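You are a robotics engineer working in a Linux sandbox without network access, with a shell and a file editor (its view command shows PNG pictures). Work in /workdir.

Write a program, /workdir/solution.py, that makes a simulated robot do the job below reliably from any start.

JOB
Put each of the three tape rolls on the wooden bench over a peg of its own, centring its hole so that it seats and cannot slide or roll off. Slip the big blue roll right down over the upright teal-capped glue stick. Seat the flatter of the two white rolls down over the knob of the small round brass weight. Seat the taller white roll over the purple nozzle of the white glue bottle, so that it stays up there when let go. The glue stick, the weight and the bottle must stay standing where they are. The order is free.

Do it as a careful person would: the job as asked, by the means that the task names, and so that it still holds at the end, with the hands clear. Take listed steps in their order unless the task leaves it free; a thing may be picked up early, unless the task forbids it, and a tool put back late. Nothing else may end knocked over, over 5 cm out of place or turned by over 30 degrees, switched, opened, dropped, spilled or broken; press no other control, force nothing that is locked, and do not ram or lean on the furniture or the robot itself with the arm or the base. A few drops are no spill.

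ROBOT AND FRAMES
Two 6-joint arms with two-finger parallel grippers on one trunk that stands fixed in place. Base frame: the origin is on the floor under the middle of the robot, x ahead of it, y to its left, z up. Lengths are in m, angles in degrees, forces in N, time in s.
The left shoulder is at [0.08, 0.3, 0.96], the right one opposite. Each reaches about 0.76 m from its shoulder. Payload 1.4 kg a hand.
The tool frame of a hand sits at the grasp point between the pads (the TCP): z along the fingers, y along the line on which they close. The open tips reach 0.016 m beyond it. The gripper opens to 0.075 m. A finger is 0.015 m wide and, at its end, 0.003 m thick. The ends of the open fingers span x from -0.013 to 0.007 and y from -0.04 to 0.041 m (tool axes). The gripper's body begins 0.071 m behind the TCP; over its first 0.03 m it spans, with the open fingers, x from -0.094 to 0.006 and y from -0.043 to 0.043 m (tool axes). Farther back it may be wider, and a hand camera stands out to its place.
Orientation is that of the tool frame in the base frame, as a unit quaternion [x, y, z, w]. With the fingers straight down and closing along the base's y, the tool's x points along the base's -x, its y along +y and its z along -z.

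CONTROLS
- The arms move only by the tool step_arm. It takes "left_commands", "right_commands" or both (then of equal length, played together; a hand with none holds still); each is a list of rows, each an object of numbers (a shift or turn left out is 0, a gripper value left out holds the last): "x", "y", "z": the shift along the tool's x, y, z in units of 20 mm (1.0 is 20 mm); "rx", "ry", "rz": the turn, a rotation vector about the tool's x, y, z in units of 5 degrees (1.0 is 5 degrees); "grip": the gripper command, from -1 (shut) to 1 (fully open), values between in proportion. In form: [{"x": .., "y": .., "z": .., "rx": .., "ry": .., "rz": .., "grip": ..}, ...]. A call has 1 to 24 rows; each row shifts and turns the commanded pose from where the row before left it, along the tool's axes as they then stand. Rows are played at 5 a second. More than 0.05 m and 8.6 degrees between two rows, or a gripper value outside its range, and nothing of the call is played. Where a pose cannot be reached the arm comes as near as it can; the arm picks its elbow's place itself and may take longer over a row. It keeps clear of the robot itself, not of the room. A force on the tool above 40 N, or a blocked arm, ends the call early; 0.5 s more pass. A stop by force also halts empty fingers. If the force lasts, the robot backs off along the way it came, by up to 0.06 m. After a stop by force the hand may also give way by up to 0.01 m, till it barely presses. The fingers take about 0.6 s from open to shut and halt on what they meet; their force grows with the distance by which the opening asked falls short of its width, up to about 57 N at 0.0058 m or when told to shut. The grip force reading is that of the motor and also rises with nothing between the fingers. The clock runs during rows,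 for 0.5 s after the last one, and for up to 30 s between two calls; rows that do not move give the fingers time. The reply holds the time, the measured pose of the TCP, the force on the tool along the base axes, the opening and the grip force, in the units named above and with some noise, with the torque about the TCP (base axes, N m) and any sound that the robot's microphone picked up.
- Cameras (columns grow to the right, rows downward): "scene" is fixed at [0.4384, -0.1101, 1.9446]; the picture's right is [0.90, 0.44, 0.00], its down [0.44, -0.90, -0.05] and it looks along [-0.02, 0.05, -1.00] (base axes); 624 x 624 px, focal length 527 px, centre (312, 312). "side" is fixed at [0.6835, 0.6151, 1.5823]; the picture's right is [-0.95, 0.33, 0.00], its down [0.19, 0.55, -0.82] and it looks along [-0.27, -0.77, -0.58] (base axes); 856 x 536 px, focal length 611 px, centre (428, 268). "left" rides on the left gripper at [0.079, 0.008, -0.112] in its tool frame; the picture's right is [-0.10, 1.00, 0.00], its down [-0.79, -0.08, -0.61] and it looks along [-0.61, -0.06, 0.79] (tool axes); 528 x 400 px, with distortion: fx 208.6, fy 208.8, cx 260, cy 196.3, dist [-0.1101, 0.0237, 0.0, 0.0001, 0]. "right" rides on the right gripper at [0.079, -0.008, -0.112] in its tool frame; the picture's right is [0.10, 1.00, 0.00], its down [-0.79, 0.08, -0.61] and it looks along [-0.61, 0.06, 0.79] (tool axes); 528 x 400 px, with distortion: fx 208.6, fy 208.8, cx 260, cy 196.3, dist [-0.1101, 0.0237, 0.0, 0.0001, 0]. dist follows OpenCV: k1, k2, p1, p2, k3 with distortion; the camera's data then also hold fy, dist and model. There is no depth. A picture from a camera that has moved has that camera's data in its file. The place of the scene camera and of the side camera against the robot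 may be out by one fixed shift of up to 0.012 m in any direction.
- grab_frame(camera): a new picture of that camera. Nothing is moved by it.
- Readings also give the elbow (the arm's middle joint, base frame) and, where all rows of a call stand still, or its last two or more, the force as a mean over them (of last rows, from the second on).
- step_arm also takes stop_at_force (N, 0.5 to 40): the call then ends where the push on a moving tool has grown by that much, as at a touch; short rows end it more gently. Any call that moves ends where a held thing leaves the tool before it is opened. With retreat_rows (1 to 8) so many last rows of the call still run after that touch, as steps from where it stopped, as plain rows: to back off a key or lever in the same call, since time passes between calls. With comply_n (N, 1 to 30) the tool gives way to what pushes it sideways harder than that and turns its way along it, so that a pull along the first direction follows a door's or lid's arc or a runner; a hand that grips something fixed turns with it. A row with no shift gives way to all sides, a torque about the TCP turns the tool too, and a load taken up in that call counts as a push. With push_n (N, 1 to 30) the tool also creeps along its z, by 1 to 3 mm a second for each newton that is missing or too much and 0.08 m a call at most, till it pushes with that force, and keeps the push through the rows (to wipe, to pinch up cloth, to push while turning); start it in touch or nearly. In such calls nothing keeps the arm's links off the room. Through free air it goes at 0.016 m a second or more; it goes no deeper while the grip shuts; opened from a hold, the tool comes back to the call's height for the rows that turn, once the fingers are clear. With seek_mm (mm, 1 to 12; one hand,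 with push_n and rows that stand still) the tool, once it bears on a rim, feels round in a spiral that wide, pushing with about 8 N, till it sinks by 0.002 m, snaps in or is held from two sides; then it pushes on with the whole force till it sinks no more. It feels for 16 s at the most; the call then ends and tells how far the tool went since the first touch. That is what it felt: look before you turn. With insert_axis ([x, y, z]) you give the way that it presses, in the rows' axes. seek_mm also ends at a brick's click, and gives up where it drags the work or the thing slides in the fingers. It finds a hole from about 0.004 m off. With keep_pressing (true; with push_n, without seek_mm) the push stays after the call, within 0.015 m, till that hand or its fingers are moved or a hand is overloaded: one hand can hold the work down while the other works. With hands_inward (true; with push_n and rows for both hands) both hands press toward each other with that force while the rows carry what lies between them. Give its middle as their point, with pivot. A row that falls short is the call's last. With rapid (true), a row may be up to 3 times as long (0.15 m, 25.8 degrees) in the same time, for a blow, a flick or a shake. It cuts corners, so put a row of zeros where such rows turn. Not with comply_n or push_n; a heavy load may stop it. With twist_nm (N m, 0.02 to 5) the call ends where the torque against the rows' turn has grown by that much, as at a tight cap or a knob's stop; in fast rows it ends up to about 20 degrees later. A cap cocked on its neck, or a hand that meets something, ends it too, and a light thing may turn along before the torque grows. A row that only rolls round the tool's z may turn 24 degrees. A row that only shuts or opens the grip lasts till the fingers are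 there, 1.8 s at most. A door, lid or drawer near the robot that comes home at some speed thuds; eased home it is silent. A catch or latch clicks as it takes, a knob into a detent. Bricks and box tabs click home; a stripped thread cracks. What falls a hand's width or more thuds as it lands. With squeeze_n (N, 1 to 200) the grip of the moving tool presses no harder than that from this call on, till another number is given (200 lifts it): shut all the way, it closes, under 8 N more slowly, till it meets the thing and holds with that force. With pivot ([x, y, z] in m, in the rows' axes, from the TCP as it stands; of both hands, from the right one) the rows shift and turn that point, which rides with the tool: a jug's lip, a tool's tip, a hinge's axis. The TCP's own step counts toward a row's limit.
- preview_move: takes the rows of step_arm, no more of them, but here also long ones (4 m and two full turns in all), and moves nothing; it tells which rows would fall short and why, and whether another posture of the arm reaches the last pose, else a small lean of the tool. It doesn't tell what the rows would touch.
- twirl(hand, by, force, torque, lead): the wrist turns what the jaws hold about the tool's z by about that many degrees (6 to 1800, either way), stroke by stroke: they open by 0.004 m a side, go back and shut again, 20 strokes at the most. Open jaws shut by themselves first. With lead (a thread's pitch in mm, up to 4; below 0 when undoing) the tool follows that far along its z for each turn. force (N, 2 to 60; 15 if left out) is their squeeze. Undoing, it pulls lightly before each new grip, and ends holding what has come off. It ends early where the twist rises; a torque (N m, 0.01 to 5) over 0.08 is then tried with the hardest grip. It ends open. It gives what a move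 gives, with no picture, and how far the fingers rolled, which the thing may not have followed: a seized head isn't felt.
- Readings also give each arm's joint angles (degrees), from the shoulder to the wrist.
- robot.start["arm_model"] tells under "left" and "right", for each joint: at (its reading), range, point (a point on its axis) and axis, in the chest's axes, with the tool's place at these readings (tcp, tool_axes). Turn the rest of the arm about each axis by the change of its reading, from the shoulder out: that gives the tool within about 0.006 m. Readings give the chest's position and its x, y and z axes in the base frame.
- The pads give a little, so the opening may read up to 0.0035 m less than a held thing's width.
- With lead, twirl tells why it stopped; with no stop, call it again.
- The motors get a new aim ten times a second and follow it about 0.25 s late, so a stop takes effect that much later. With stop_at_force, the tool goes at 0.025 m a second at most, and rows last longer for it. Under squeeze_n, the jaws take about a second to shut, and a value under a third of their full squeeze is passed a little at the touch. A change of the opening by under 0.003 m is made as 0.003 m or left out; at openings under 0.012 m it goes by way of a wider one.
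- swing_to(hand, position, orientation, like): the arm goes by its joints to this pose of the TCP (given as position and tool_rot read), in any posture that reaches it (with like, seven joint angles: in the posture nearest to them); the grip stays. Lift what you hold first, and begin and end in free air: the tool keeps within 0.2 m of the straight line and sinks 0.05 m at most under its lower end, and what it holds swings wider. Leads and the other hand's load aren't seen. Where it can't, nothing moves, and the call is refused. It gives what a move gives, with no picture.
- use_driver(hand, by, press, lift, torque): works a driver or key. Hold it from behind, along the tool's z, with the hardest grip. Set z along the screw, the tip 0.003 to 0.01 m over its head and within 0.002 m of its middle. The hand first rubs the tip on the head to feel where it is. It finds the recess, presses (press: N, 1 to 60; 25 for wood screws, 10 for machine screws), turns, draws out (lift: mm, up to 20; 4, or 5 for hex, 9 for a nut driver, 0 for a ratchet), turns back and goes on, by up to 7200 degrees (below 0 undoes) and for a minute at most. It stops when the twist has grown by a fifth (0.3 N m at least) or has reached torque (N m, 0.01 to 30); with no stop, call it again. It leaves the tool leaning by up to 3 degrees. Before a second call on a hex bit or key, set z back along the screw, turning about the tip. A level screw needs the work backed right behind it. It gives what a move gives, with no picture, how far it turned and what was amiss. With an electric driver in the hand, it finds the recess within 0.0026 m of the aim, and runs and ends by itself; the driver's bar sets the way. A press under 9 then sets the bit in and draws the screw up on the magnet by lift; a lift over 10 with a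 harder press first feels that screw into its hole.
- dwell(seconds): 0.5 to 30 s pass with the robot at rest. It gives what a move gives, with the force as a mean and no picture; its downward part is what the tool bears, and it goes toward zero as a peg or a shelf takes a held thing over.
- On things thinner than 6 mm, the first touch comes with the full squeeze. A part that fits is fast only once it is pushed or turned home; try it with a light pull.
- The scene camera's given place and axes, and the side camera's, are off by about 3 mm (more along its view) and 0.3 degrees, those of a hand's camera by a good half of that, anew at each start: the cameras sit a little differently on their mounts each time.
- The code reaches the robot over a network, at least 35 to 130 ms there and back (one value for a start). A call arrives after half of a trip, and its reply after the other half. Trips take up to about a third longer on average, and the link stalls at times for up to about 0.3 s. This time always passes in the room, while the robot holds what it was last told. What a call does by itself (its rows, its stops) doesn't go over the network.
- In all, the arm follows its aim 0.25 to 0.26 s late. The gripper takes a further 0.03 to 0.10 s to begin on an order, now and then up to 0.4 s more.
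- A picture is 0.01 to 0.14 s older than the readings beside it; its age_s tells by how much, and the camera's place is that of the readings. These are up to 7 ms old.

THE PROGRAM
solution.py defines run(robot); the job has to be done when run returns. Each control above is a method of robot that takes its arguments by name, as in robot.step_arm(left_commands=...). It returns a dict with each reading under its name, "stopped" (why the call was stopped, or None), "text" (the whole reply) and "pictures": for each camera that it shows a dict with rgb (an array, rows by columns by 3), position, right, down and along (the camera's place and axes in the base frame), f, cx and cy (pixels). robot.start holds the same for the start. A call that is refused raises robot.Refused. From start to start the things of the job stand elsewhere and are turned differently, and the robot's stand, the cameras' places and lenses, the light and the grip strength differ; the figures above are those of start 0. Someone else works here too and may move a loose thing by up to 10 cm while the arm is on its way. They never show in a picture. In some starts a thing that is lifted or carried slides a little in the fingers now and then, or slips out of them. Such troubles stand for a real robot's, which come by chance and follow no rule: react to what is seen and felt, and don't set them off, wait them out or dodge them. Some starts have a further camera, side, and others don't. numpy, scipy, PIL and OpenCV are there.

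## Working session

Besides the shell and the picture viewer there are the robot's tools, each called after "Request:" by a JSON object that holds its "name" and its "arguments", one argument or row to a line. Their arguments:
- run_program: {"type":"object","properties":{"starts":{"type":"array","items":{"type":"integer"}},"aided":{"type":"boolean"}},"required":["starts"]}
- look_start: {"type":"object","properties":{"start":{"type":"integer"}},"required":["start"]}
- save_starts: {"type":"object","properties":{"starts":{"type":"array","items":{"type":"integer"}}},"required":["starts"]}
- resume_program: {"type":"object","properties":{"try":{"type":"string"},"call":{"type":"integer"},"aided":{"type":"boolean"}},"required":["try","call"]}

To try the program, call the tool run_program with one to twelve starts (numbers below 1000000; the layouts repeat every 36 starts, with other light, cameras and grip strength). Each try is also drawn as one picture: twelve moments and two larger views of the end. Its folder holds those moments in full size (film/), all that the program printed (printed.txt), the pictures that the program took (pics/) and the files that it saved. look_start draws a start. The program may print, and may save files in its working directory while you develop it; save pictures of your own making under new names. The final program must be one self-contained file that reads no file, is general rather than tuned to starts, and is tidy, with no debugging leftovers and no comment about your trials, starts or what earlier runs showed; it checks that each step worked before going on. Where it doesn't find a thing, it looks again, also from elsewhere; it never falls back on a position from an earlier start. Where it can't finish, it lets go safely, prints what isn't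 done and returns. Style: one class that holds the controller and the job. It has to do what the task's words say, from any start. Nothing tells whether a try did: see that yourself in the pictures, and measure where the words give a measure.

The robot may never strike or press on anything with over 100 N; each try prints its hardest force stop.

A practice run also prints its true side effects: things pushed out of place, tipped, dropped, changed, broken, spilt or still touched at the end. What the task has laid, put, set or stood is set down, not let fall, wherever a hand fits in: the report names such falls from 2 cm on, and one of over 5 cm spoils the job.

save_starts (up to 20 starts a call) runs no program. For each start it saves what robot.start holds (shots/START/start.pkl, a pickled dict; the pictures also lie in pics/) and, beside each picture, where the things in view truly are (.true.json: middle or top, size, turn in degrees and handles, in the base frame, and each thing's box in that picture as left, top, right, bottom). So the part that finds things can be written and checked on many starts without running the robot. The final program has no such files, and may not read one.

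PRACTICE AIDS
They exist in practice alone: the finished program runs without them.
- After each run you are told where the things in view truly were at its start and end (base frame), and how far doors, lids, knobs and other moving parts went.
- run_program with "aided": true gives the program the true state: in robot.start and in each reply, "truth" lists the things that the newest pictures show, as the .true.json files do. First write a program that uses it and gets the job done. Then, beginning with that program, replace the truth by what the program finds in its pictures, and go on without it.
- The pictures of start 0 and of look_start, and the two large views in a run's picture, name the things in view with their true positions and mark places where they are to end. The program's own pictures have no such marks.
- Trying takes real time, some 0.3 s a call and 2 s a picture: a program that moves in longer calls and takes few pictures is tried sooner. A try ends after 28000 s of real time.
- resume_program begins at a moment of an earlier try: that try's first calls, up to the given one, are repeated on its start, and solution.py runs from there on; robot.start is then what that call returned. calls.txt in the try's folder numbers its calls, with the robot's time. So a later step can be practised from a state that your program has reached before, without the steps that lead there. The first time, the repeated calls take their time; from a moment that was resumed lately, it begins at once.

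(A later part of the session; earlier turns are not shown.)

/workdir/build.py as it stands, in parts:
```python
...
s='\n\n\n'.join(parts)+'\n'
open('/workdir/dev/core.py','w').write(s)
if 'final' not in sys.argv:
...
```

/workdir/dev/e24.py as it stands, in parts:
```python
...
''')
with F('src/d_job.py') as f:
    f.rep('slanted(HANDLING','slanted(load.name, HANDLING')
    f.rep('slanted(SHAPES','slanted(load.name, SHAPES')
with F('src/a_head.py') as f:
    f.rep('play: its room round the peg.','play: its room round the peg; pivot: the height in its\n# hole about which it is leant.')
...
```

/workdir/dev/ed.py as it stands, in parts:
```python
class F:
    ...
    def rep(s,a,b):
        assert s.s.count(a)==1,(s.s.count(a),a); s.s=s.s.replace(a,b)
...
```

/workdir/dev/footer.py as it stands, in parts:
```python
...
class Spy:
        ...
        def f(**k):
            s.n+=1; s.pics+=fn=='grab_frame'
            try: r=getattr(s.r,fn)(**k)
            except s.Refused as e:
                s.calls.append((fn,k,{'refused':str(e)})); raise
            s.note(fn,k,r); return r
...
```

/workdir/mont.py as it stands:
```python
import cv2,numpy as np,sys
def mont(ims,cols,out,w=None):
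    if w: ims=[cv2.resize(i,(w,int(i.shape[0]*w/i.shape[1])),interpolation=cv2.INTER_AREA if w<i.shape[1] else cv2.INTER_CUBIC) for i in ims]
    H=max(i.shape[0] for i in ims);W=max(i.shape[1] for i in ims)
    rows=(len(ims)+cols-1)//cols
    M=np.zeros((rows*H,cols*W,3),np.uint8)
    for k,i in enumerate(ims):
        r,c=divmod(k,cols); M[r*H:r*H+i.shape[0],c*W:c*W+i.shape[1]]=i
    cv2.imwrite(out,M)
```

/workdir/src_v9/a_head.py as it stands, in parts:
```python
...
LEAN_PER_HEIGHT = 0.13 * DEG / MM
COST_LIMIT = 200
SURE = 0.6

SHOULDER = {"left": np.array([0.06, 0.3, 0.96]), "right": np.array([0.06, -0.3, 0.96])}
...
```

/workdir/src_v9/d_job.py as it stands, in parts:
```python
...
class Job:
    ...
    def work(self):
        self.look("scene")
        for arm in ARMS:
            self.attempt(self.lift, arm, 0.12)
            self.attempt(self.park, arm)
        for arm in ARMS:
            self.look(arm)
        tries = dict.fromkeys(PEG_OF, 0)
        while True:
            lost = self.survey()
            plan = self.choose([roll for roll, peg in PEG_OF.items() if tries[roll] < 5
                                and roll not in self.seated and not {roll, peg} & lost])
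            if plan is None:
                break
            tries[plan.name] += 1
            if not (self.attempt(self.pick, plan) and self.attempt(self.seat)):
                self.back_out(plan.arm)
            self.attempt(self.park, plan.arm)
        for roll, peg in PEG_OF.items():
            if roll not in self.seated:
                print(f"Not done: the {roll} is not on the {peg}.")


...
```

Request:
{"name": "run_program", "arguments": {
  "starts": [2040,2041,2042,2043,2044,2045,2046,2047,2048,2049,2050,2051]
}}

```text
start 2040: the program ran to its end; ended at 209 s after 96 calls; force stops 0; side effects: none; picture: runs/037_start2040/film.png
truly, at the start (base frame, m): masking tape middle [0.495, 0.2, 0.892], turned 0.0 degrees; glue stick middle [0.493, 0.098, 0.928], turned -81.0 degrees; narrow tape roll middle [0.404, 0.029, 0.886], turned 124.0 degrees; brass paper weight middle [0.668, 0.034, 0.902], turned 110.0 degrees; medium tape roll middle [0.468, -0.117, 0.892], turned -58.0 degrees; glue bottle middle [0.61, -0.202, 0.967], turned 11.0 degrees; light pad middle [0.61, 0.51, 0.888], turned -90.0 degrees; right press bench drawer middle [0.608, 0.133, 0.741], slid to 0.0 (shut 0.0, open 0.385); light pad key middle [0.52, 0.662, 0.897], slid to -0.0 (shut 0.0, open 0.002)
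truly, at the end (base frame, m): masking tape middle [0.489, 0.094, 0.892], turned 0.0 degrees; glue stick middle [0.493, 0.098, 0.928], turned -81.0 degrees; narrow tape roll middle [0.67, 0.032, 0.907], turned 159.0 degrees; brass paper weight middle [0.67, 0.033, 0.902], turned 110.0 degrees; medium tape roll middle [0.609, -0.203, 1.042], turned -72.0 degrees; glue bottle middle [0.61, -0.202, 0.967], turned 11.0 degrees; light pad middle [0.61, 0.51, 0.888], turned -90.0 degrees
truly, parts that move: right press bench drawer slides from 0 (shut) to 385 (open) mm: 0 at the start, 0 to 0 on the way, 0 at the end; light pad key slides from 0 (shut) to 2 (open) mm: -0 at the start, -0 to -0 on the way, -0 at the end; screw press platen slides from 0 (shut) to 60 (open) mm: 0 at the start, 0 to 0 on the way, 0 at the end; screw press bar turns from 0 (shut) to 200 (open) degrees: 0 at the start, 0 to 0 on the way, 0 at the end

start 2041: the program ran to its end; ended at 195 s after 94 calls; force stops 0; side effects: none; picture: runs/037_start2041/film.png
truly, at the start (base frame, m): masking tape middle [0.548, 0.259, 0.892], turned -79.0 degrees; glue stick middle [0.556, 0.163, 0.928], turned -3.0 degrees; narrow tape roll middle [0.475, 0.067, 0.886], turned -101.0 degrees; brass paper weight middle [0.42, -0.084, 0.902], turned -157.0 degrees; medium tape roll middle [0.53, -0.116, 0.892], turned 77.0 degrees; glue bottle middle [0.574, -0.208, 0.967], turned 31.0 degrees; light pad middle [0.56, 0.51, 0.888], turned -90.0 degrees; right press bench drawer middle [0.558, 0.133, 0.741], slid to 0.0 (shut 0.0, open 0.385); light pad key middle [0.47, 0.662, 0.897], slid to -0.0 (shut 0.0, open 0.002); silicone release board middle [0.75, 0.205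, 0.88], turned 0.0 degrees
truly, at the end (base frame, m): masking tape middle [0.558, 0.168, 0.892], turned -101.0 degrees; glue stick middle [0.556, 0.163, 0.928], turned -3.0 degrees; narrow tape roll middle [0.419, -0.083, 0.907], turned -118.0 degrees; brass paper weight middle [0.42, -0.084, 0.902], turned -157.0 degrees; medium tape roll middle [0.573, -0.209, 1.042], turned 78.0 degrees; glue bottle middle [0.574, -0.208, 0.967], turned 31.0 degrees; light pad middle [0.56, 0.51, 0.888], turned -90.0 degrees
truly, parts that move: right press bench drawer slides from 0 (shut) to 385 (open) mm: 0 at the start, 0 to 0 on the way, 0 at the end; light pad key slides from 0 (shut) to 2 (open) mm: -0 at the start, -0 to -0 on the way, -0 at the end; screw press platen slides from 0 (shut) to 60 (open) mm: 0 at the start, 0 to 0 on the way, 0 at the end; screw press bar turns from 0 (shut) to 200 (open) degrees: 0 at the start, 0 to 0 on the way, 0 at the end

start 2042: the program ran to its end; ended at 202 s after 99 calls; force stops 0; side effects: none; picture: runs/037_start2042/film.png
truly, at the start (base frame, m): masking tape middle [0.458, 0.139, 0.892], turned -57.0 degrees; glue stick middle [0.639, 0.089, 0.928], turned 119.0 degrees; narrow tape roll middle [0.498, 0.004, 0.886], turned -138.0 degrees; brass paper weight middle [0.647, -0.102, 0.902], turned -161.0 degrees; medium tape roll middle [0.511, -0.141, 0.892], turned -180.0 degrees; glue bottle middle [0.584, -0.294, 0.967], turned -85.0 degrees; light pad middle [0.61, 0.51, 0.888], turned -90.0 degrees; right press bench drawer middle [0.608, 0.133, 0.741], slid to 0.0 (shut 0.0, open 0.385); light pad key middle [0.52, 0.662, 0.897], slid to -0.0 (shut 0.0, open 0.002)
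truly, at the end (base frame, m): masking tape middle [0.639, 0.084, 0.892], turned -54.0 degrees; glue stick middle [0.639, 0.089, 0.928], turned 119.0 degrees; narrow tape roll middle [0.645, -0.103, 0.907], turned -154.0 degrees; brass paper weight middle [0.647, -0.102, 0.902], turned -161.0 degrees; medium tape roll middle [0.587, -0.294, 1.042], turned 162.0 degrees; glue bottle middle [0.584, -0.294, 0.967], turned -85.0 degrees; light pad middle [0.61, 0.51, 0.888], turned -90.0 degrees
truly, parts that move: right press bench drawer slides from 0 (shut) to 385 (open) mm: 0 at the start, 0 to 0 on the way, 0 at the end; light pad key slides from 0 (shut) to 2 (open) mm: -0 at the start, -0 to -0 on the way, -0 at the end; screw press platen slides from 0 (shut) to 60 (open) mm: 0 at the start, 0 to 0 on the way, 0 at the end; screw press bar turns from 0 (shut) to 200 (open) degrees: 0 at the start, 0 to 0 on the way, 0 at the end

start 2043: the program ran to its end; ended at 203 s after 99 calls; force stops 0; side effects: none; picture: runs/037_start2043/film.png
truly, at the start (base frame, m): masking tape middle [0.533, 0.172, 0.892], turned -114.0 degrees; glue stick middle [0.57, 0.016, 0.928], turned -127.0 degrees; narrow tape roll middle [0.554, -0.066, 0.886], turned -176.0 degrees; brass paper weight middle [0.624, -0.055, 0.902], turned -170.0 degrees; medium tape roll middle [0.51, -0.263, 0.892], turned 32.0 degrees; glue bottle middle [0.633, -0.21, 0.967], turned -98.0 degrees; light pad middle [0.61, 0.51, 0.888], turned -90.0 degrees; right press bench drawer middle [0.608, 0.133, 0.741], slid to 0.0 (shut 0.0, open 0.385)
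truly, at the end (base frame, m): masking tape middle [0.571, 0.021, 0.892], turned -124.0 degrees; glue stick middle [0.57, 0.016, 0.928], turned -127.0 degrees; narrow tape roll middle [0.625, -0.054, 0.907], turned -178.0 degrees; brass paper weight middle [0.625, -0.055, 0.902], turned -171.0 degrees; medium tape roll middle [0.631, -0.209, 1.042], turned 37.0 degrees; glue bottle middle [0.633, -0.21, 0.967], turned -98.0 degrees; light pad middle [0.61, 0.51, 0.888], turned -90.0 degrees
truly, parts that move: right press bench drawer slides from 0 (shut) to 385 (open) mm: 0 at the start, 0 to 0 on the way, 0 at the end; screw press platen slides from 0 (shut) to 60 (open) mm: 0 at the start, 0 to 0 on the way, 0 at the end; screw press bar turns from 0 (shut) to 200 (open) degrees: 0 at the start, 0 to 0 on the way, 0 at the end

start 2044: the program ran to its end; ended at 198 s after 97 calls; force stops 0; side effects: none; picture: runs/037_start2044/film.png
truly, at the start (base frame, m): masking tape middle [0.483, 0.252, 0.892], turned -93.0 degrees; glue stick middle [0.509, 0.136, 0.928], turned -148.0 degrees; narrow tape roll middle [0.412, 0.014, 0.886], turned 46.0 degrees; brass paper weight middle [0.455, -0.066, 0.902], turned 7.0 degrees; medium tape roll middle [0.48, -0.218, 0.892], turned 11.0 degrees; glue bottle middle [0.623, -0.155, 0.967], turned 30.0 degrees; right press bench drawer middle [0.558, 0.183, 0.741], slid to 0.0 (shut 0.0, open 0.385); light pad middle [0.56, 0.56, 0.888], turned -90.0 degrees; light pad key middle [0.47, 0.712, 0.897], slid to -0.0 (shut 0.0, open 0.002); silicone release board middle [0.75, 0.255, 0.88], turned 0.0 degrees
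truly, at the end (base frame, m): masking tape middle [0.506, 0.132, 0.892], turned -94.0 degrees; glue stick middle [0.509, 0.136, 0.928], turned -148.0 degrees; narrow tape roll middle [0.456, -0.066, 0.907], turned 38.0 degrees; brass paper weight middle [0.455, -0.066, 0.902], turned 7.0 degrees; medium tape roll middle [0.62, -0.156, 1.042], turned 20.0 degrees; glue bottle middle [0.623, -0.155, 0.967], turned 30.0 degrees; light pad middle [0.56, 0.56, 0.888], turned -90.0 degrees
truly, parts that move: right press bench drawer slides from 0 (shut) to 385 (open) mm: 0 at the start, 0 to 0 on the way, 0 at the end; light pad key slides from 0 (shut) to 2 (open) mm: -0 at the start, -0 to -0 on the way, -0 at the end; screw press platen slides from 0 (shut) to 60 (open) mm: 0 at the start, 0 to 0 on the way, 0 at the end; screw press bar turns from 0 (shut) to 200 (open) degrees: 0 at the start, 0 to 0 on the way, 0 at the end

start 2045: the program ran to its end; ended at 210 s after 100 calls; force stops 0; side effects: none; picture: runs/037_start2045/film.png
truly, at the start (base frame, m): masking tape middle [0.453, 0.189, 0.892], turned -74.0 degrees; glue stick middle [0.638, 0.121, 0.928], turned 38.0 degrees; narrow tape roll middle [0.459, 0.021, 0.886], turned -163.0 degrees; brass paper weight middle [0.646, -0.094, 0.902], turned 10.0 degrees; medium tape roll middle [0.551, -0.151, 0.892], turned 3.0 degrees; glue bottle middle [0.555, -0.276, 0.967], turned 57.0 degrees; light pad middle [0.61, 0.51, 0.888], turned -90.0 degrees; right press bench drawer middle [0.608, 0.133, 0.741], slid to 0.0 (shut 0.0, open 0.385); light pad key middle [0.52, 0.662, 0.897], slid to -0.0 (shut 0.0, open 0.002)
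truly, at the end (base frame, m): masking tape middle [0.636, 0.116, 0.893], turned -87.0 degrees; glue stick middle [0.638, 0.121, 0.928], turned 38.0 degrees; narrow tape roll middle [0.646, -0.094, 0.907], turned 179.0 degrees; brass paper weight middle [0.646, -0.094, 0.902], turned 10.0 degrees; medium tape roll middle [0.555, -0.276, 1.042], turned -11.0 degrees; glue bottle middle [0.555, -0.276, 0.967], turned 57.0 degrees; light pad middle [0.61, 0.51, 0.888], turned -90.0 degrees
truly, parts that move: right press bench drawer slides from 0 (shut) to 385 (open) mm: 0 at the start, 0 to 0 on the way, 0 at the end; light pad key slides from 0 (shut) to 2 (open) mm: -0 at the start, -0 to -0 on the way, -0 at the end; screw press platen slides from 0 (shut) to 60 (open) mm: 0 at the start, 0 to 0 on the way, 0 at the end; screw press bar turns from 0 (shut) to 200 (open) degrees: 0 at the start, 0 to 0 on the way, 0 at the end

start 2046: the program ran to its end; ended at 214 s after 105 calls; force stops 0; side effects: none; picture: runs/037_start2046/film.png
truly, at the start (base frame, m): masking tape middle [0.555, 0.207, 0.892], turned -106.0 degrees; glue stick middle [0.652, 0.061, 0.928], turned 38.0 degrees; narrow tape roll middle [0.525, 0.002, 0.886], turned 171.0 degrees; brass paper weight middle [0.589, -0.074, 0.902], turned -62.0 degrees; medium tape roll middle [0.507, -0.128, 0.892], turned 36.0 degrees; glue bottle middle [0.718, -0.273, 0.967], turned 179.0 degrees; light pad middle [0.71, 0.51, 0.888], turned -90.0 degrees; right press bench drawer middle [0.708, 0.133, 0.741], slid to 0.0 (shut 0.0, open 0.385); light pad key middle [0.62, 0.662, 0.897], slid to -0.0 (shut 0.0, open 0.002)
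truly, at the end (base frame, m): masking tape middle [0.651, 0.068, 0.892], turned -115.0 degrees; glue stick middle [0.652, 0.061, 0.928], turned 38.0 degrees; narrow tape roll middle [0.589, -0.074, 0.907], turned 160.0 degrees; brass paper weight middle [0.589, -0.074, 0.902], turned -62.0 degrees; medium tape roll middle [0.72, -0.273, 1.042], turned 17.0 degrees; glue bottle middle [0.718, -0.273, 0.967], turned 179.0 degrees
truly, parts that move: right press bench drawer slides from 0 (shut) to 385 (open) mm: 0 at the start, 0 to 0 on the way, 0 at the end; light pad key slides from 0 (shut) to 2 (open) mm: -0 at the start, -0 to -0 on the way, -0 at the end; screw press platen slides from 0 (shut) to 60 (open) mm: 0 at the start, 0 to 0 on the way, 0 at the end; screw press bar turns from 0 (shut) to 200 (open) degrees: 0 at the start, 0 to 0 on the way, 0 at the end

start 2047: the program ran to its end; ended at 194 s after 97 calls; force stops 0; side effects: none; picture: runs/037_start2047/film.png
truly, at the start (base frame, m): masking tape middle [0.437, 0.197, 0.892], turned -85.0 degrees; glue stick middle [0.487, 0.032, 0.928], turned 135.0 degrees; narrow tape roll middle [0.42, -0.122, 0.886], turned -83.0 degrees; brass paper weight middle [0.517, -0.146, 0.902], turned 177.0 degrees; medium tape roll middle [0.409, -0.224, 0.892], turned 94.0 degrees; glue bottle middle [0.505, -0.334, 0.967], turned 150.0 degrees; light pad middle [0.61, 0.46, 0.888], turned -90.0 degrees; light pad key middle [0.52, 0.612, 0.897], slid to -0.0 (shut 0.0, open 0.002); right press bench drawer middle [0.608, 0.083, 0.741], slid to 0.0 (shut 0.0, open 0.385)
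truly, at the end (base frame, m): masking tape middle [0.485, 0.036, 0.892], turned -126.0 degrees; glue stick middle [0.487, 0.032, 0.928], turned 135.0 degrees; narrow tape roll middle [0.517, -0.147, 0.907], turned -91.0 degrees; brass paper weight middle [0.517, -0.146, 0.902], turned 177.0 degrees; medium tape roll middle [0.505, -0.334, 1.042], turned 78.0 degrees; glue bottle middle [0.505, -0.334, 0.967], turned 150.0 degrees; light pad middle [0.61, 0.46, 0.888], turned -90.0 degrees; light pad key middle [0.52, 0.612, 0.897], slid to -0.0 (shut 0.0, open 0.002)
truly, parts that move: light pad key slides from 0 (shut) to 2 (open) mm: -0 at the start, -0 to -0 on the way, -0 at the end; right press bench drawer slides from 0 (shut) to 385 (open) mm: 0 at the start, 0 to 0 on the way, 0 at the end; screw press platen slides from 0 (shut) to 60 (open) mm: 0 at the start, 0 to 0 on the way, 0 at the end; screw press bar turns from 0 (shut) to 200 (open) degrees: 0 at the start, 0 to 0 on the way, 0 at the end

start 2048: the program ran to its end; ended at 312 s after 139 calls; force stops 0; side effects: none; picture: runs/037_start2048/film.png
truly, at the start (base frame, m): masking tape middle [0.485, 0.182, 0.892], turned 67.0 degrees; glue stick middle [0.52, 0.055, 0.928], turned -65.0 degrees; narrow tape roll middle [0.395, -0.102, 0.886], turned 176.0 degrees; brass paper weight middle [0.51, -0.092, 0.902], turned 149.0 degrees; medium tape roll middle [0.492, -0.304, 0.892], turned -24.0 degrees; glue bottle middle [0.514, -0.188, 0.967], turned 165.0 degrees; light pad middle [0.56, 0.46, 0.888], turned -90.0 degrees; light pad key middle [0.47, 0.612, 0.897], slid to -0.0 (shut 0.0, open 0.002); right press bench drawer middle [0.558, 0.083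, 0.741], slid to 0.0 (shut 0.0, open 0.385)
truly, at the end (base frame, m): masking tape middle [0.518, 0.061, 0.892], turned 86.0 degrees; glue stick middle [0.52, 0.055, 0.928], turned -65.0 degrees; narrow tape roll middle [0.511, -0.092, 0.907], turned -174.0 degrees; brass paper weight middle [0.51, -0.092, 0.902], turned 149.0 degrees; medium tape roll middle [0.514, -0.188, 1.042], turned -10.0 degrees; glue bottle middle [0.514, -0.188, 0.967], turned 165.0 degrees; light pad middle [0.56, 0.46, 0.888], turned -90.0 degrees; light pad key middle [0.47, 0.612, 0.897], slid to -0.0 (shut 0.0, open 0.002)
truly, parts that move: light pad key slides from 0 (shut) to 2 (open) mm: -0 at the start, -0 to -0 on the way, -0 at the end; right press bench drawer slides from 0 (shut) to 385 (open) mm: 0 at the start, 0 to 0 on the way, 0 at the end; screw press platen slides from 0 (shut) to 60 (open) mm: 0 at the start, 0 to 0 on the way, 0 at the end; screw press bar turns from 0 (shut) to 200 (open) degrees: 0 at the start, 0 to 0 on the way, 0 at the end
Setback: the blue roll has left the fingers.
Setback: the blue roll has left the fingers.
Setback: the blue roll has left the fingers.

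start 2049: the program ran to its end; ended at 207 s after 96 calls; force stops 0; side effects: none; picture: runs/037_start2049/film.png
truly, at the start (base frame, m): masking tape middle [0.432, 0.236, 0.892], turned 13.0 degrees; glue stick middle [0.638, 0.21, 0.928], turned -31.0 degrees; narrow tape roll middle [0.463, 0.072, 0.886], turned -6.0 degrees; brass paper weight middle [0.579, 0.066, 0.902], turned 148.0 degrees; medium tape roll middle [0.509, -0.064, 0.892], turned 119.0 degrees; glue bottle middle [0.551, -0.192, 0.967], turned -156.0 degrees; right press bench drawer middle [0.608, 0.233, 0.741], slid to 0.0 (shut 0.0, open 0.385); light pad middle [0.61, 0.61, 0.888], turned -90.0 degrees
truly, at the end (base frame, m): masking tape middle [0.635, 0.204, 0.893], turned 4.0 degrees; glue stick middle [0.638, 0.21, 0.928], turned -31.0 degrees; narrow tape roll middle [0.579, 0.066, 0.907], turned -1.0 degrees; brass paper weight middle [0.579, 0.066, 0.902], turned 148.0 degrees; medium tape roll middle [0.551, -0.191, 1.042], turned 104.0 degrees; glue bottle middle [0.551, -0.192, 0.967], turned -156.0 degrees
truly, parts that move: right press bench drawer slides from 0 (shut) to 385 (open) mm: 0 at the start, 0 to 0 on the way, 0 at the end; screw press platen slides from 0 (shut) to 60 (open) mm: 0 at the start, 0 to 0 on the way, 0 at the end; screw press bar turns from 0 (shut) to 200 (open) degrees: 0 at the start, 0 to 0 on the way, 0 at the end

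start 2050: the program ran to its end; ended at 203 s after 93 calls; force stops 0; side effects: none; picture: runs/037_start2050/film.png
truly, at the start (base frame, m): masking tape middle [0.458, 0.195, 0.892], turned 126.0 degrees; glue stick middle [0.573, 0.117, 0.928], turned 23.0 degrees; narrow tape roll middle [0.459, 0.053, 0.886], turned -79.0 degrees; brass paper weight middle [0.59, -0.057, 0.902], turned -104.0 degrees; medium tape roll middle [0.486, -0.126, 0.892], turned 89.0 degrees; glue bottle middle [0.613, -0.138, 0.967], turned 161.0 degrees; light pad middle [0.61, 0.51, 0.888], turned -90.0 degrees; right press bench drawer middle [0.608, 0.133, 0.741], slid to 0.0 (shut 0.0, open 0.385); light pad key middle [0.52, 0.662, 0.897], slid to -0.0 (shut 0.0, open 0.002)
truly, at the end (base frame, m): masking tape middle [0.569, 0.113, 0.892], turned 110.0 degrees; glue stick middle [0.573, 0.117, 0.928], turned 23.0 degrees; narrow tape roll middle [0.591, -0.056, 0.907], turned -91.0 degrees; brass paper weight middle [0.591, -0.057, 0.902], turned -104.0 degrees; medium tape roll middle [0.616, -0.137, 1.042], turned 97.0 degrees; glue bottle middle [0.613, -0.138, 0.967], turned 161.0 degrees; light pad middle [0.61, 0.51, 0.888], turned -90.0 degrees
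truly, parts that move: right press bench drawer slides from 0 (shut) to 385 (open) mm: 0 at the start, 0 to 0 on the way, 0 at the end; light pad key slides from 0 (shut) to 2 (open) mm: -0 at the start, -0 to -0 on the way, -0 at the end; screw press platen slides from 0 (shut) to 60 (open) mm: 0 at the start, 0 to 0 on the way, 0 at the end; screw press bar turns from 0 (shut) to 200 (open) degrees: 0 at the start, 0 to 0 on the way, 0 at the end

start 2051: the program ran to its end; ended at 206 s after 99 calls; force stops 0; side effects: none; picture: runs/037_start2051/film.png
truly, at the start (base frame, m): masking tape middle [0.48, 0.34, 0.892], turned -127.0 degrees; glue stick middle [0.652, 0.128, 0.928], turned -17.0 degrees; narrow tape roll middle [0.468, 0.004, 0.886], turned -78.0 degrees; brass paper weight middle [0.569, -0.001, 0.902], turned -69.0 degrees; medium tape roll middle [0.452, -0.165, 0.892], turned -62.0 degrees; glue bottle middle [0.541, -0.181, 0.967], turned -25.0 degrees; light pad key middle [0.52, 0.762, 0.897], slid to -0.0 (shut 0.0, open 0.002); light pad middle [0.61, 0.61, 0.888], turned -90.0 degrees; right press bench drawer middle [0.608, 0.233, 0.741], slid to 0.0 (shut 0.0, open 0.385)
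truly, at the end (base frame, m): masking tape middle [0.64, 0.13, 0.892], turned -167.0 degrees; glue stick middle [0.652, 0.128, 0.928], turned -17.0 degrees; narrow tape roll middle [0.569, -0.001, 0.907], turned -73.0 degrees; brass paper weight middle [0.569, -0.001, 0.902], turned -69.0 degrees; medium tape roll middle [0.542, -0.181, 1.042], turned -67.0 degrees; glue bottle middle [0.541, -0.181, 0.967], turned -24.0 degrees
truly, parts that move: light pad key slides from 0 (shut) to 2 (open) mm: -0 at the start, -0 to -0 on the way, -0 at the end; right press bench drawer slides from 0 (shut) to 385 (open) mm: 0 at the start, 0 to 0 on the way, 0 at the end; screw press platen slides from 0 (shut) to 60 (open) mm: 0 at the start, 0 to 0 on the way, 0 at the end; screw press bar turns from 0 (shut) to 200 (open) degrees: 0 at the start, 0 to 0 on the way, 0 at the end
```

View /workdir/runs/037_start2048/film.png

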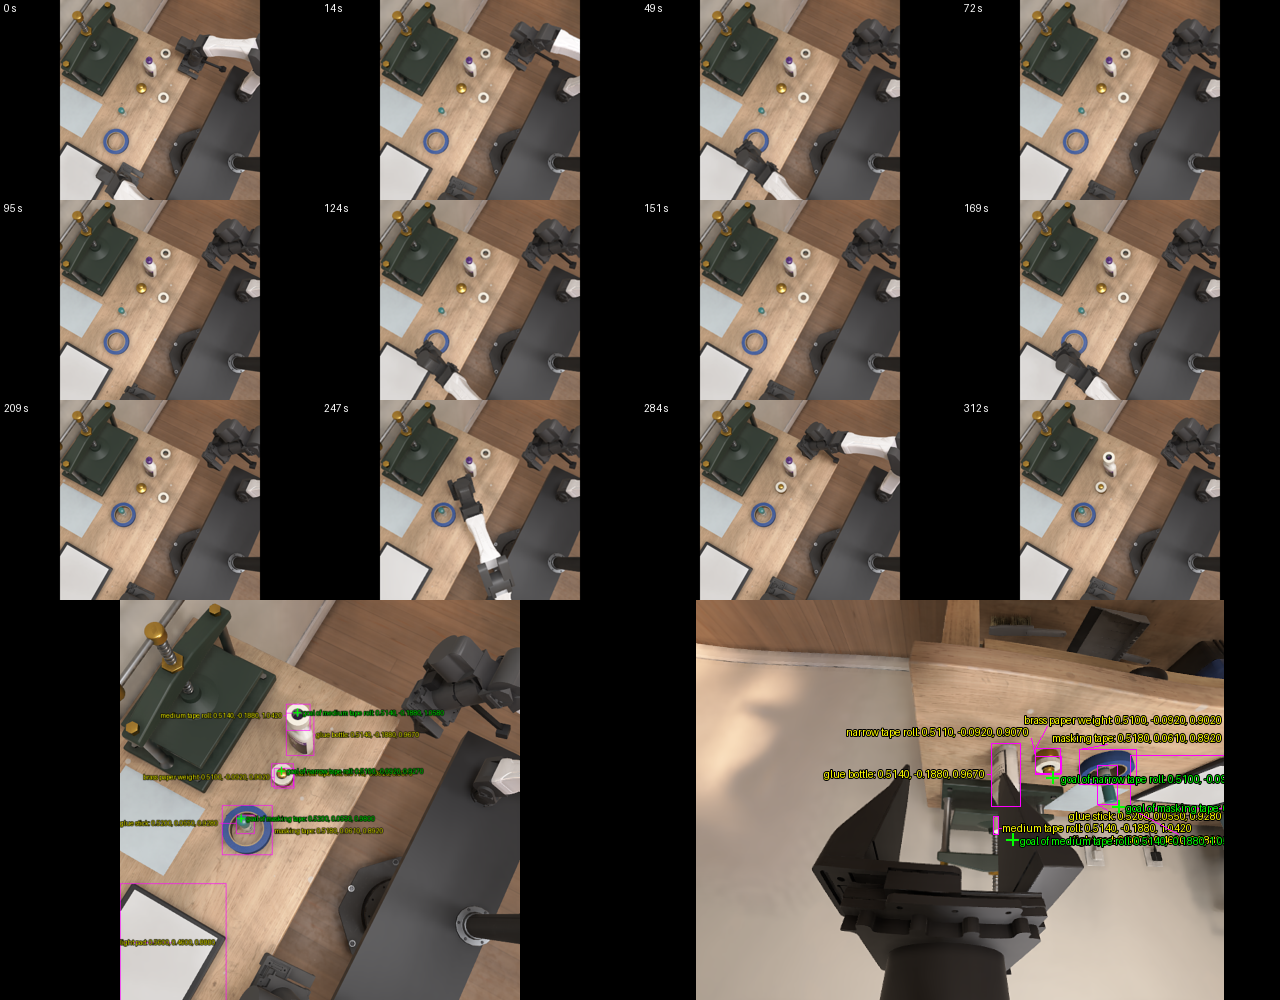

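```bash
cd /workdir && cut -c1-150 runs/037_start2048/calls.txt | sed -n 8,70p; for f in runs/0{2,3}*/printed.txt; do n=$(grep -c "left the fingers" $f); [ $n -gt 0 ] && echo -n "$(dirname $f | cut -d/ -f2):$n "; done; ls -d runs/0{2,3}* | wc -l
```

```text
8 18.8 s grab_frame
9 33.7 s step_arm
10 38.3 s step_arm
11 38.4 s grab_frame
12 42.0 s step_arm
13 42.1 s grab_frame
14 44.6 s step_arm
15 44.7 s grab_frame
16 46.7 s step_arm
17 48.6 s step_arm
18 50.7 s step_arm
19 53.1 s step_arm
20 57.6 s step_arm
21 57.7 s grab_frame
22 71.6 s step_arm
23 76.2 s step_arm
24 76.2 s grab_frame
25 79.6 s step_arm
26 79.7 s grab_frame
27 82.5 s step_arm
28 82.6 s grab_frame
29 84.5 s step_arm
30 86.3 s step_arm
31 88.4 s step_arm
32 90.8 s step_arm
33 95.2 s step_arm
34 95.3 s grab_frame
35 109.1 s step_arm
36 113.8 s step_arm
37 113.8 s grab_frame
38 117.1 s step_arm
39 117.2 s grab_frame
40 119.8 s step_arm
41 119.9 s grab_frame
42 122.2 s step_arm
43 124.2 s step_arm
44 126.4 s step_arm
45 126.4 s grab_frame
46 126.9 s grab_frame
47 131.0 s step_arm
48 133.2 s step_arm
49 137.5 s step_arm
50 137.6 s grab_frame
51 151.0 s step_arm
52 155.5 s step_arm
53 155.6 s grab_frame
54 158.9 s step_arm
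55 159.0 s grab_frame
56 161.7 s step_arm
57 161.7 s grab_frame
58 163.9 s step_arm
59 165.9 s step_arm
60 168.1 s step_arm
61 168.2 s grab_frame
62 168.5 s grab_frame
63 174.2 s step_arm
64 174.3 s grab_frame
65 179.0 s step_arm
66 179.1 s grab_frame
67 181.1 s step_arm
68 182.5 s step_arm
69 182.5 s grab_frame
70 184.4 s step_arm
021_start188:1 021_start64:1 022_start69:1 022_start71:1 024_start440:1 024_start512:1 024_start81:1 027_start94:1 028_start98:1 029_start110:2 029_start121:1 030_start98:1 031_start110:1 031_start94:1 032_start147:1 033_start1013:1 034_start1020:1 035_start339:1 037_start2048:3 190
```

```bash
cd /workdir && ls runs/037_start2048/pics/*.png | xargs -n1 basename | head -32 | tr '\n' ' '; grep -n grab runs/037_start2048/calls.txt | head -26 | awk '{print $1}' | cut -d: -f2 | tr '\n' ' '
```

```text
000_left.png 000_right.png 000_scene.png 000_side.png 001_scene.png 008_left.png 009_right.png 010_scene.png 014_left.png 017_left.png 019_left.png 027_scene.png 031_left.png 034_left.png 036_left.png 044_scene.png 048_left.png 051_left.png 053_left.png 058_left.png 059_scene.png 064_scene.png 068_left.png 071_left.png 073_left.png 078_left.png 079_scene.png 081_left.png 084_left.png 087_left.png 089_left.png 098_left.png 1 6 7 8 11 13 15 21 24 26 28 34 37 39 41 45 46 50 53 55 57 61 62 64 66 69 xargs: basename: terminated by signal 13
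```

```bash
cd /workdir && python3 - <<'EOF'
import cv2
from mont import *
ims=[]
for n in ('019','036','053','073','058','078'):
    im=cv2.imread(f'runs/037_start2048/pics/{n}_left.png')[70:290,130:460]
    im=cv2.resize(im,None,fx=1.4,fy=1.4,interpolation=cv2.INTER_CUBIC); cv2.putText(im,n,(4,16),0,.6,(255,0,255),2); ims.append(im)
mont(ims,3,'v/a.png',None)
EOF
```

```text
(no output)
```

View /workdir/v/a.png

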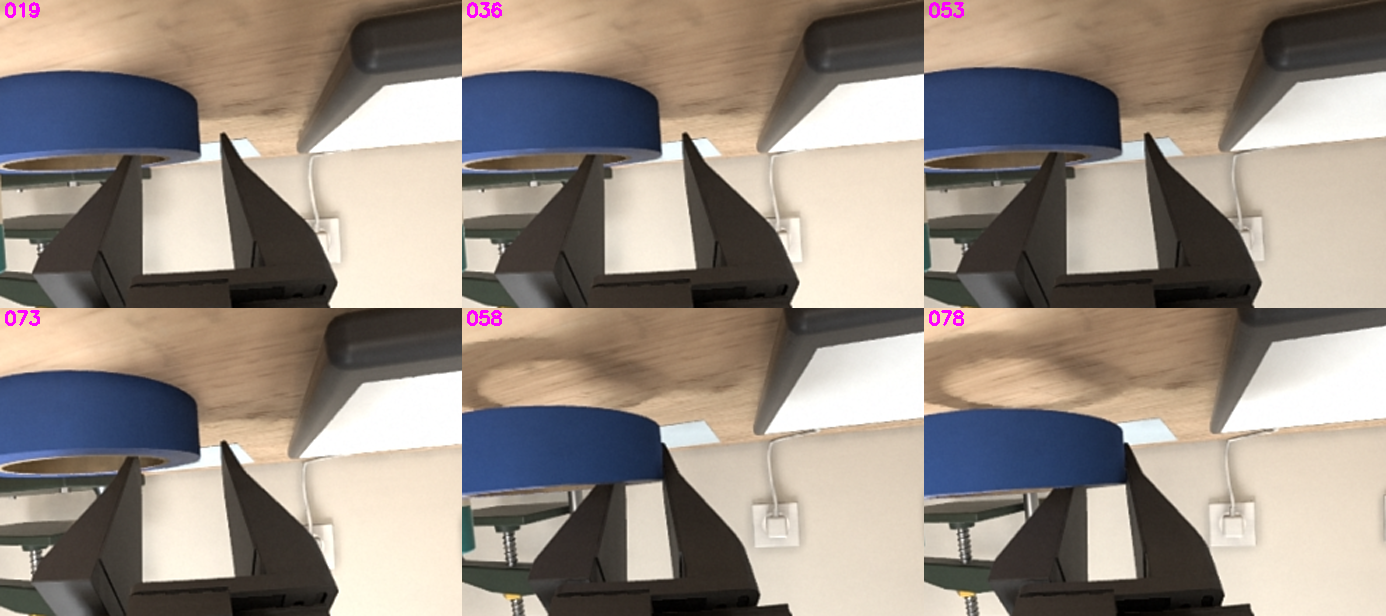

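```bash
cd /workdir && python3 - <<'EOF'
import sys; sys.path.append('/workdir/dev')
from ed import *
with F('src/d_job.py') as f:
    f.rep('if tries[roll] < 5\n','if tries[roll] < MOST_TRIES\n')
with F('src/a_head.py') as f:
    f.rep('COST_LIMIT = 200\n','COST_LIMIT = 200\nMOST_TRIES = 8\n')
EOF
python3 build.py final && awk 'length>100{print FILENAME": "FNR}' solution.py; diff solution.py dev/final_candidate_2.py; python3 -c "import solution"; cp solution.py dev/final_candidate_3.py
```

```text
121d120
< MOST_TRIES = 8
1594c1593
<             plan = self.choose([roll for roll, peg in PEG_OF.items() if tries[roll] < MOST_TRIES
---
>             plan = self.choose([roll for roll, peg in PEG_OF.items() if tries[roll] < 5
```

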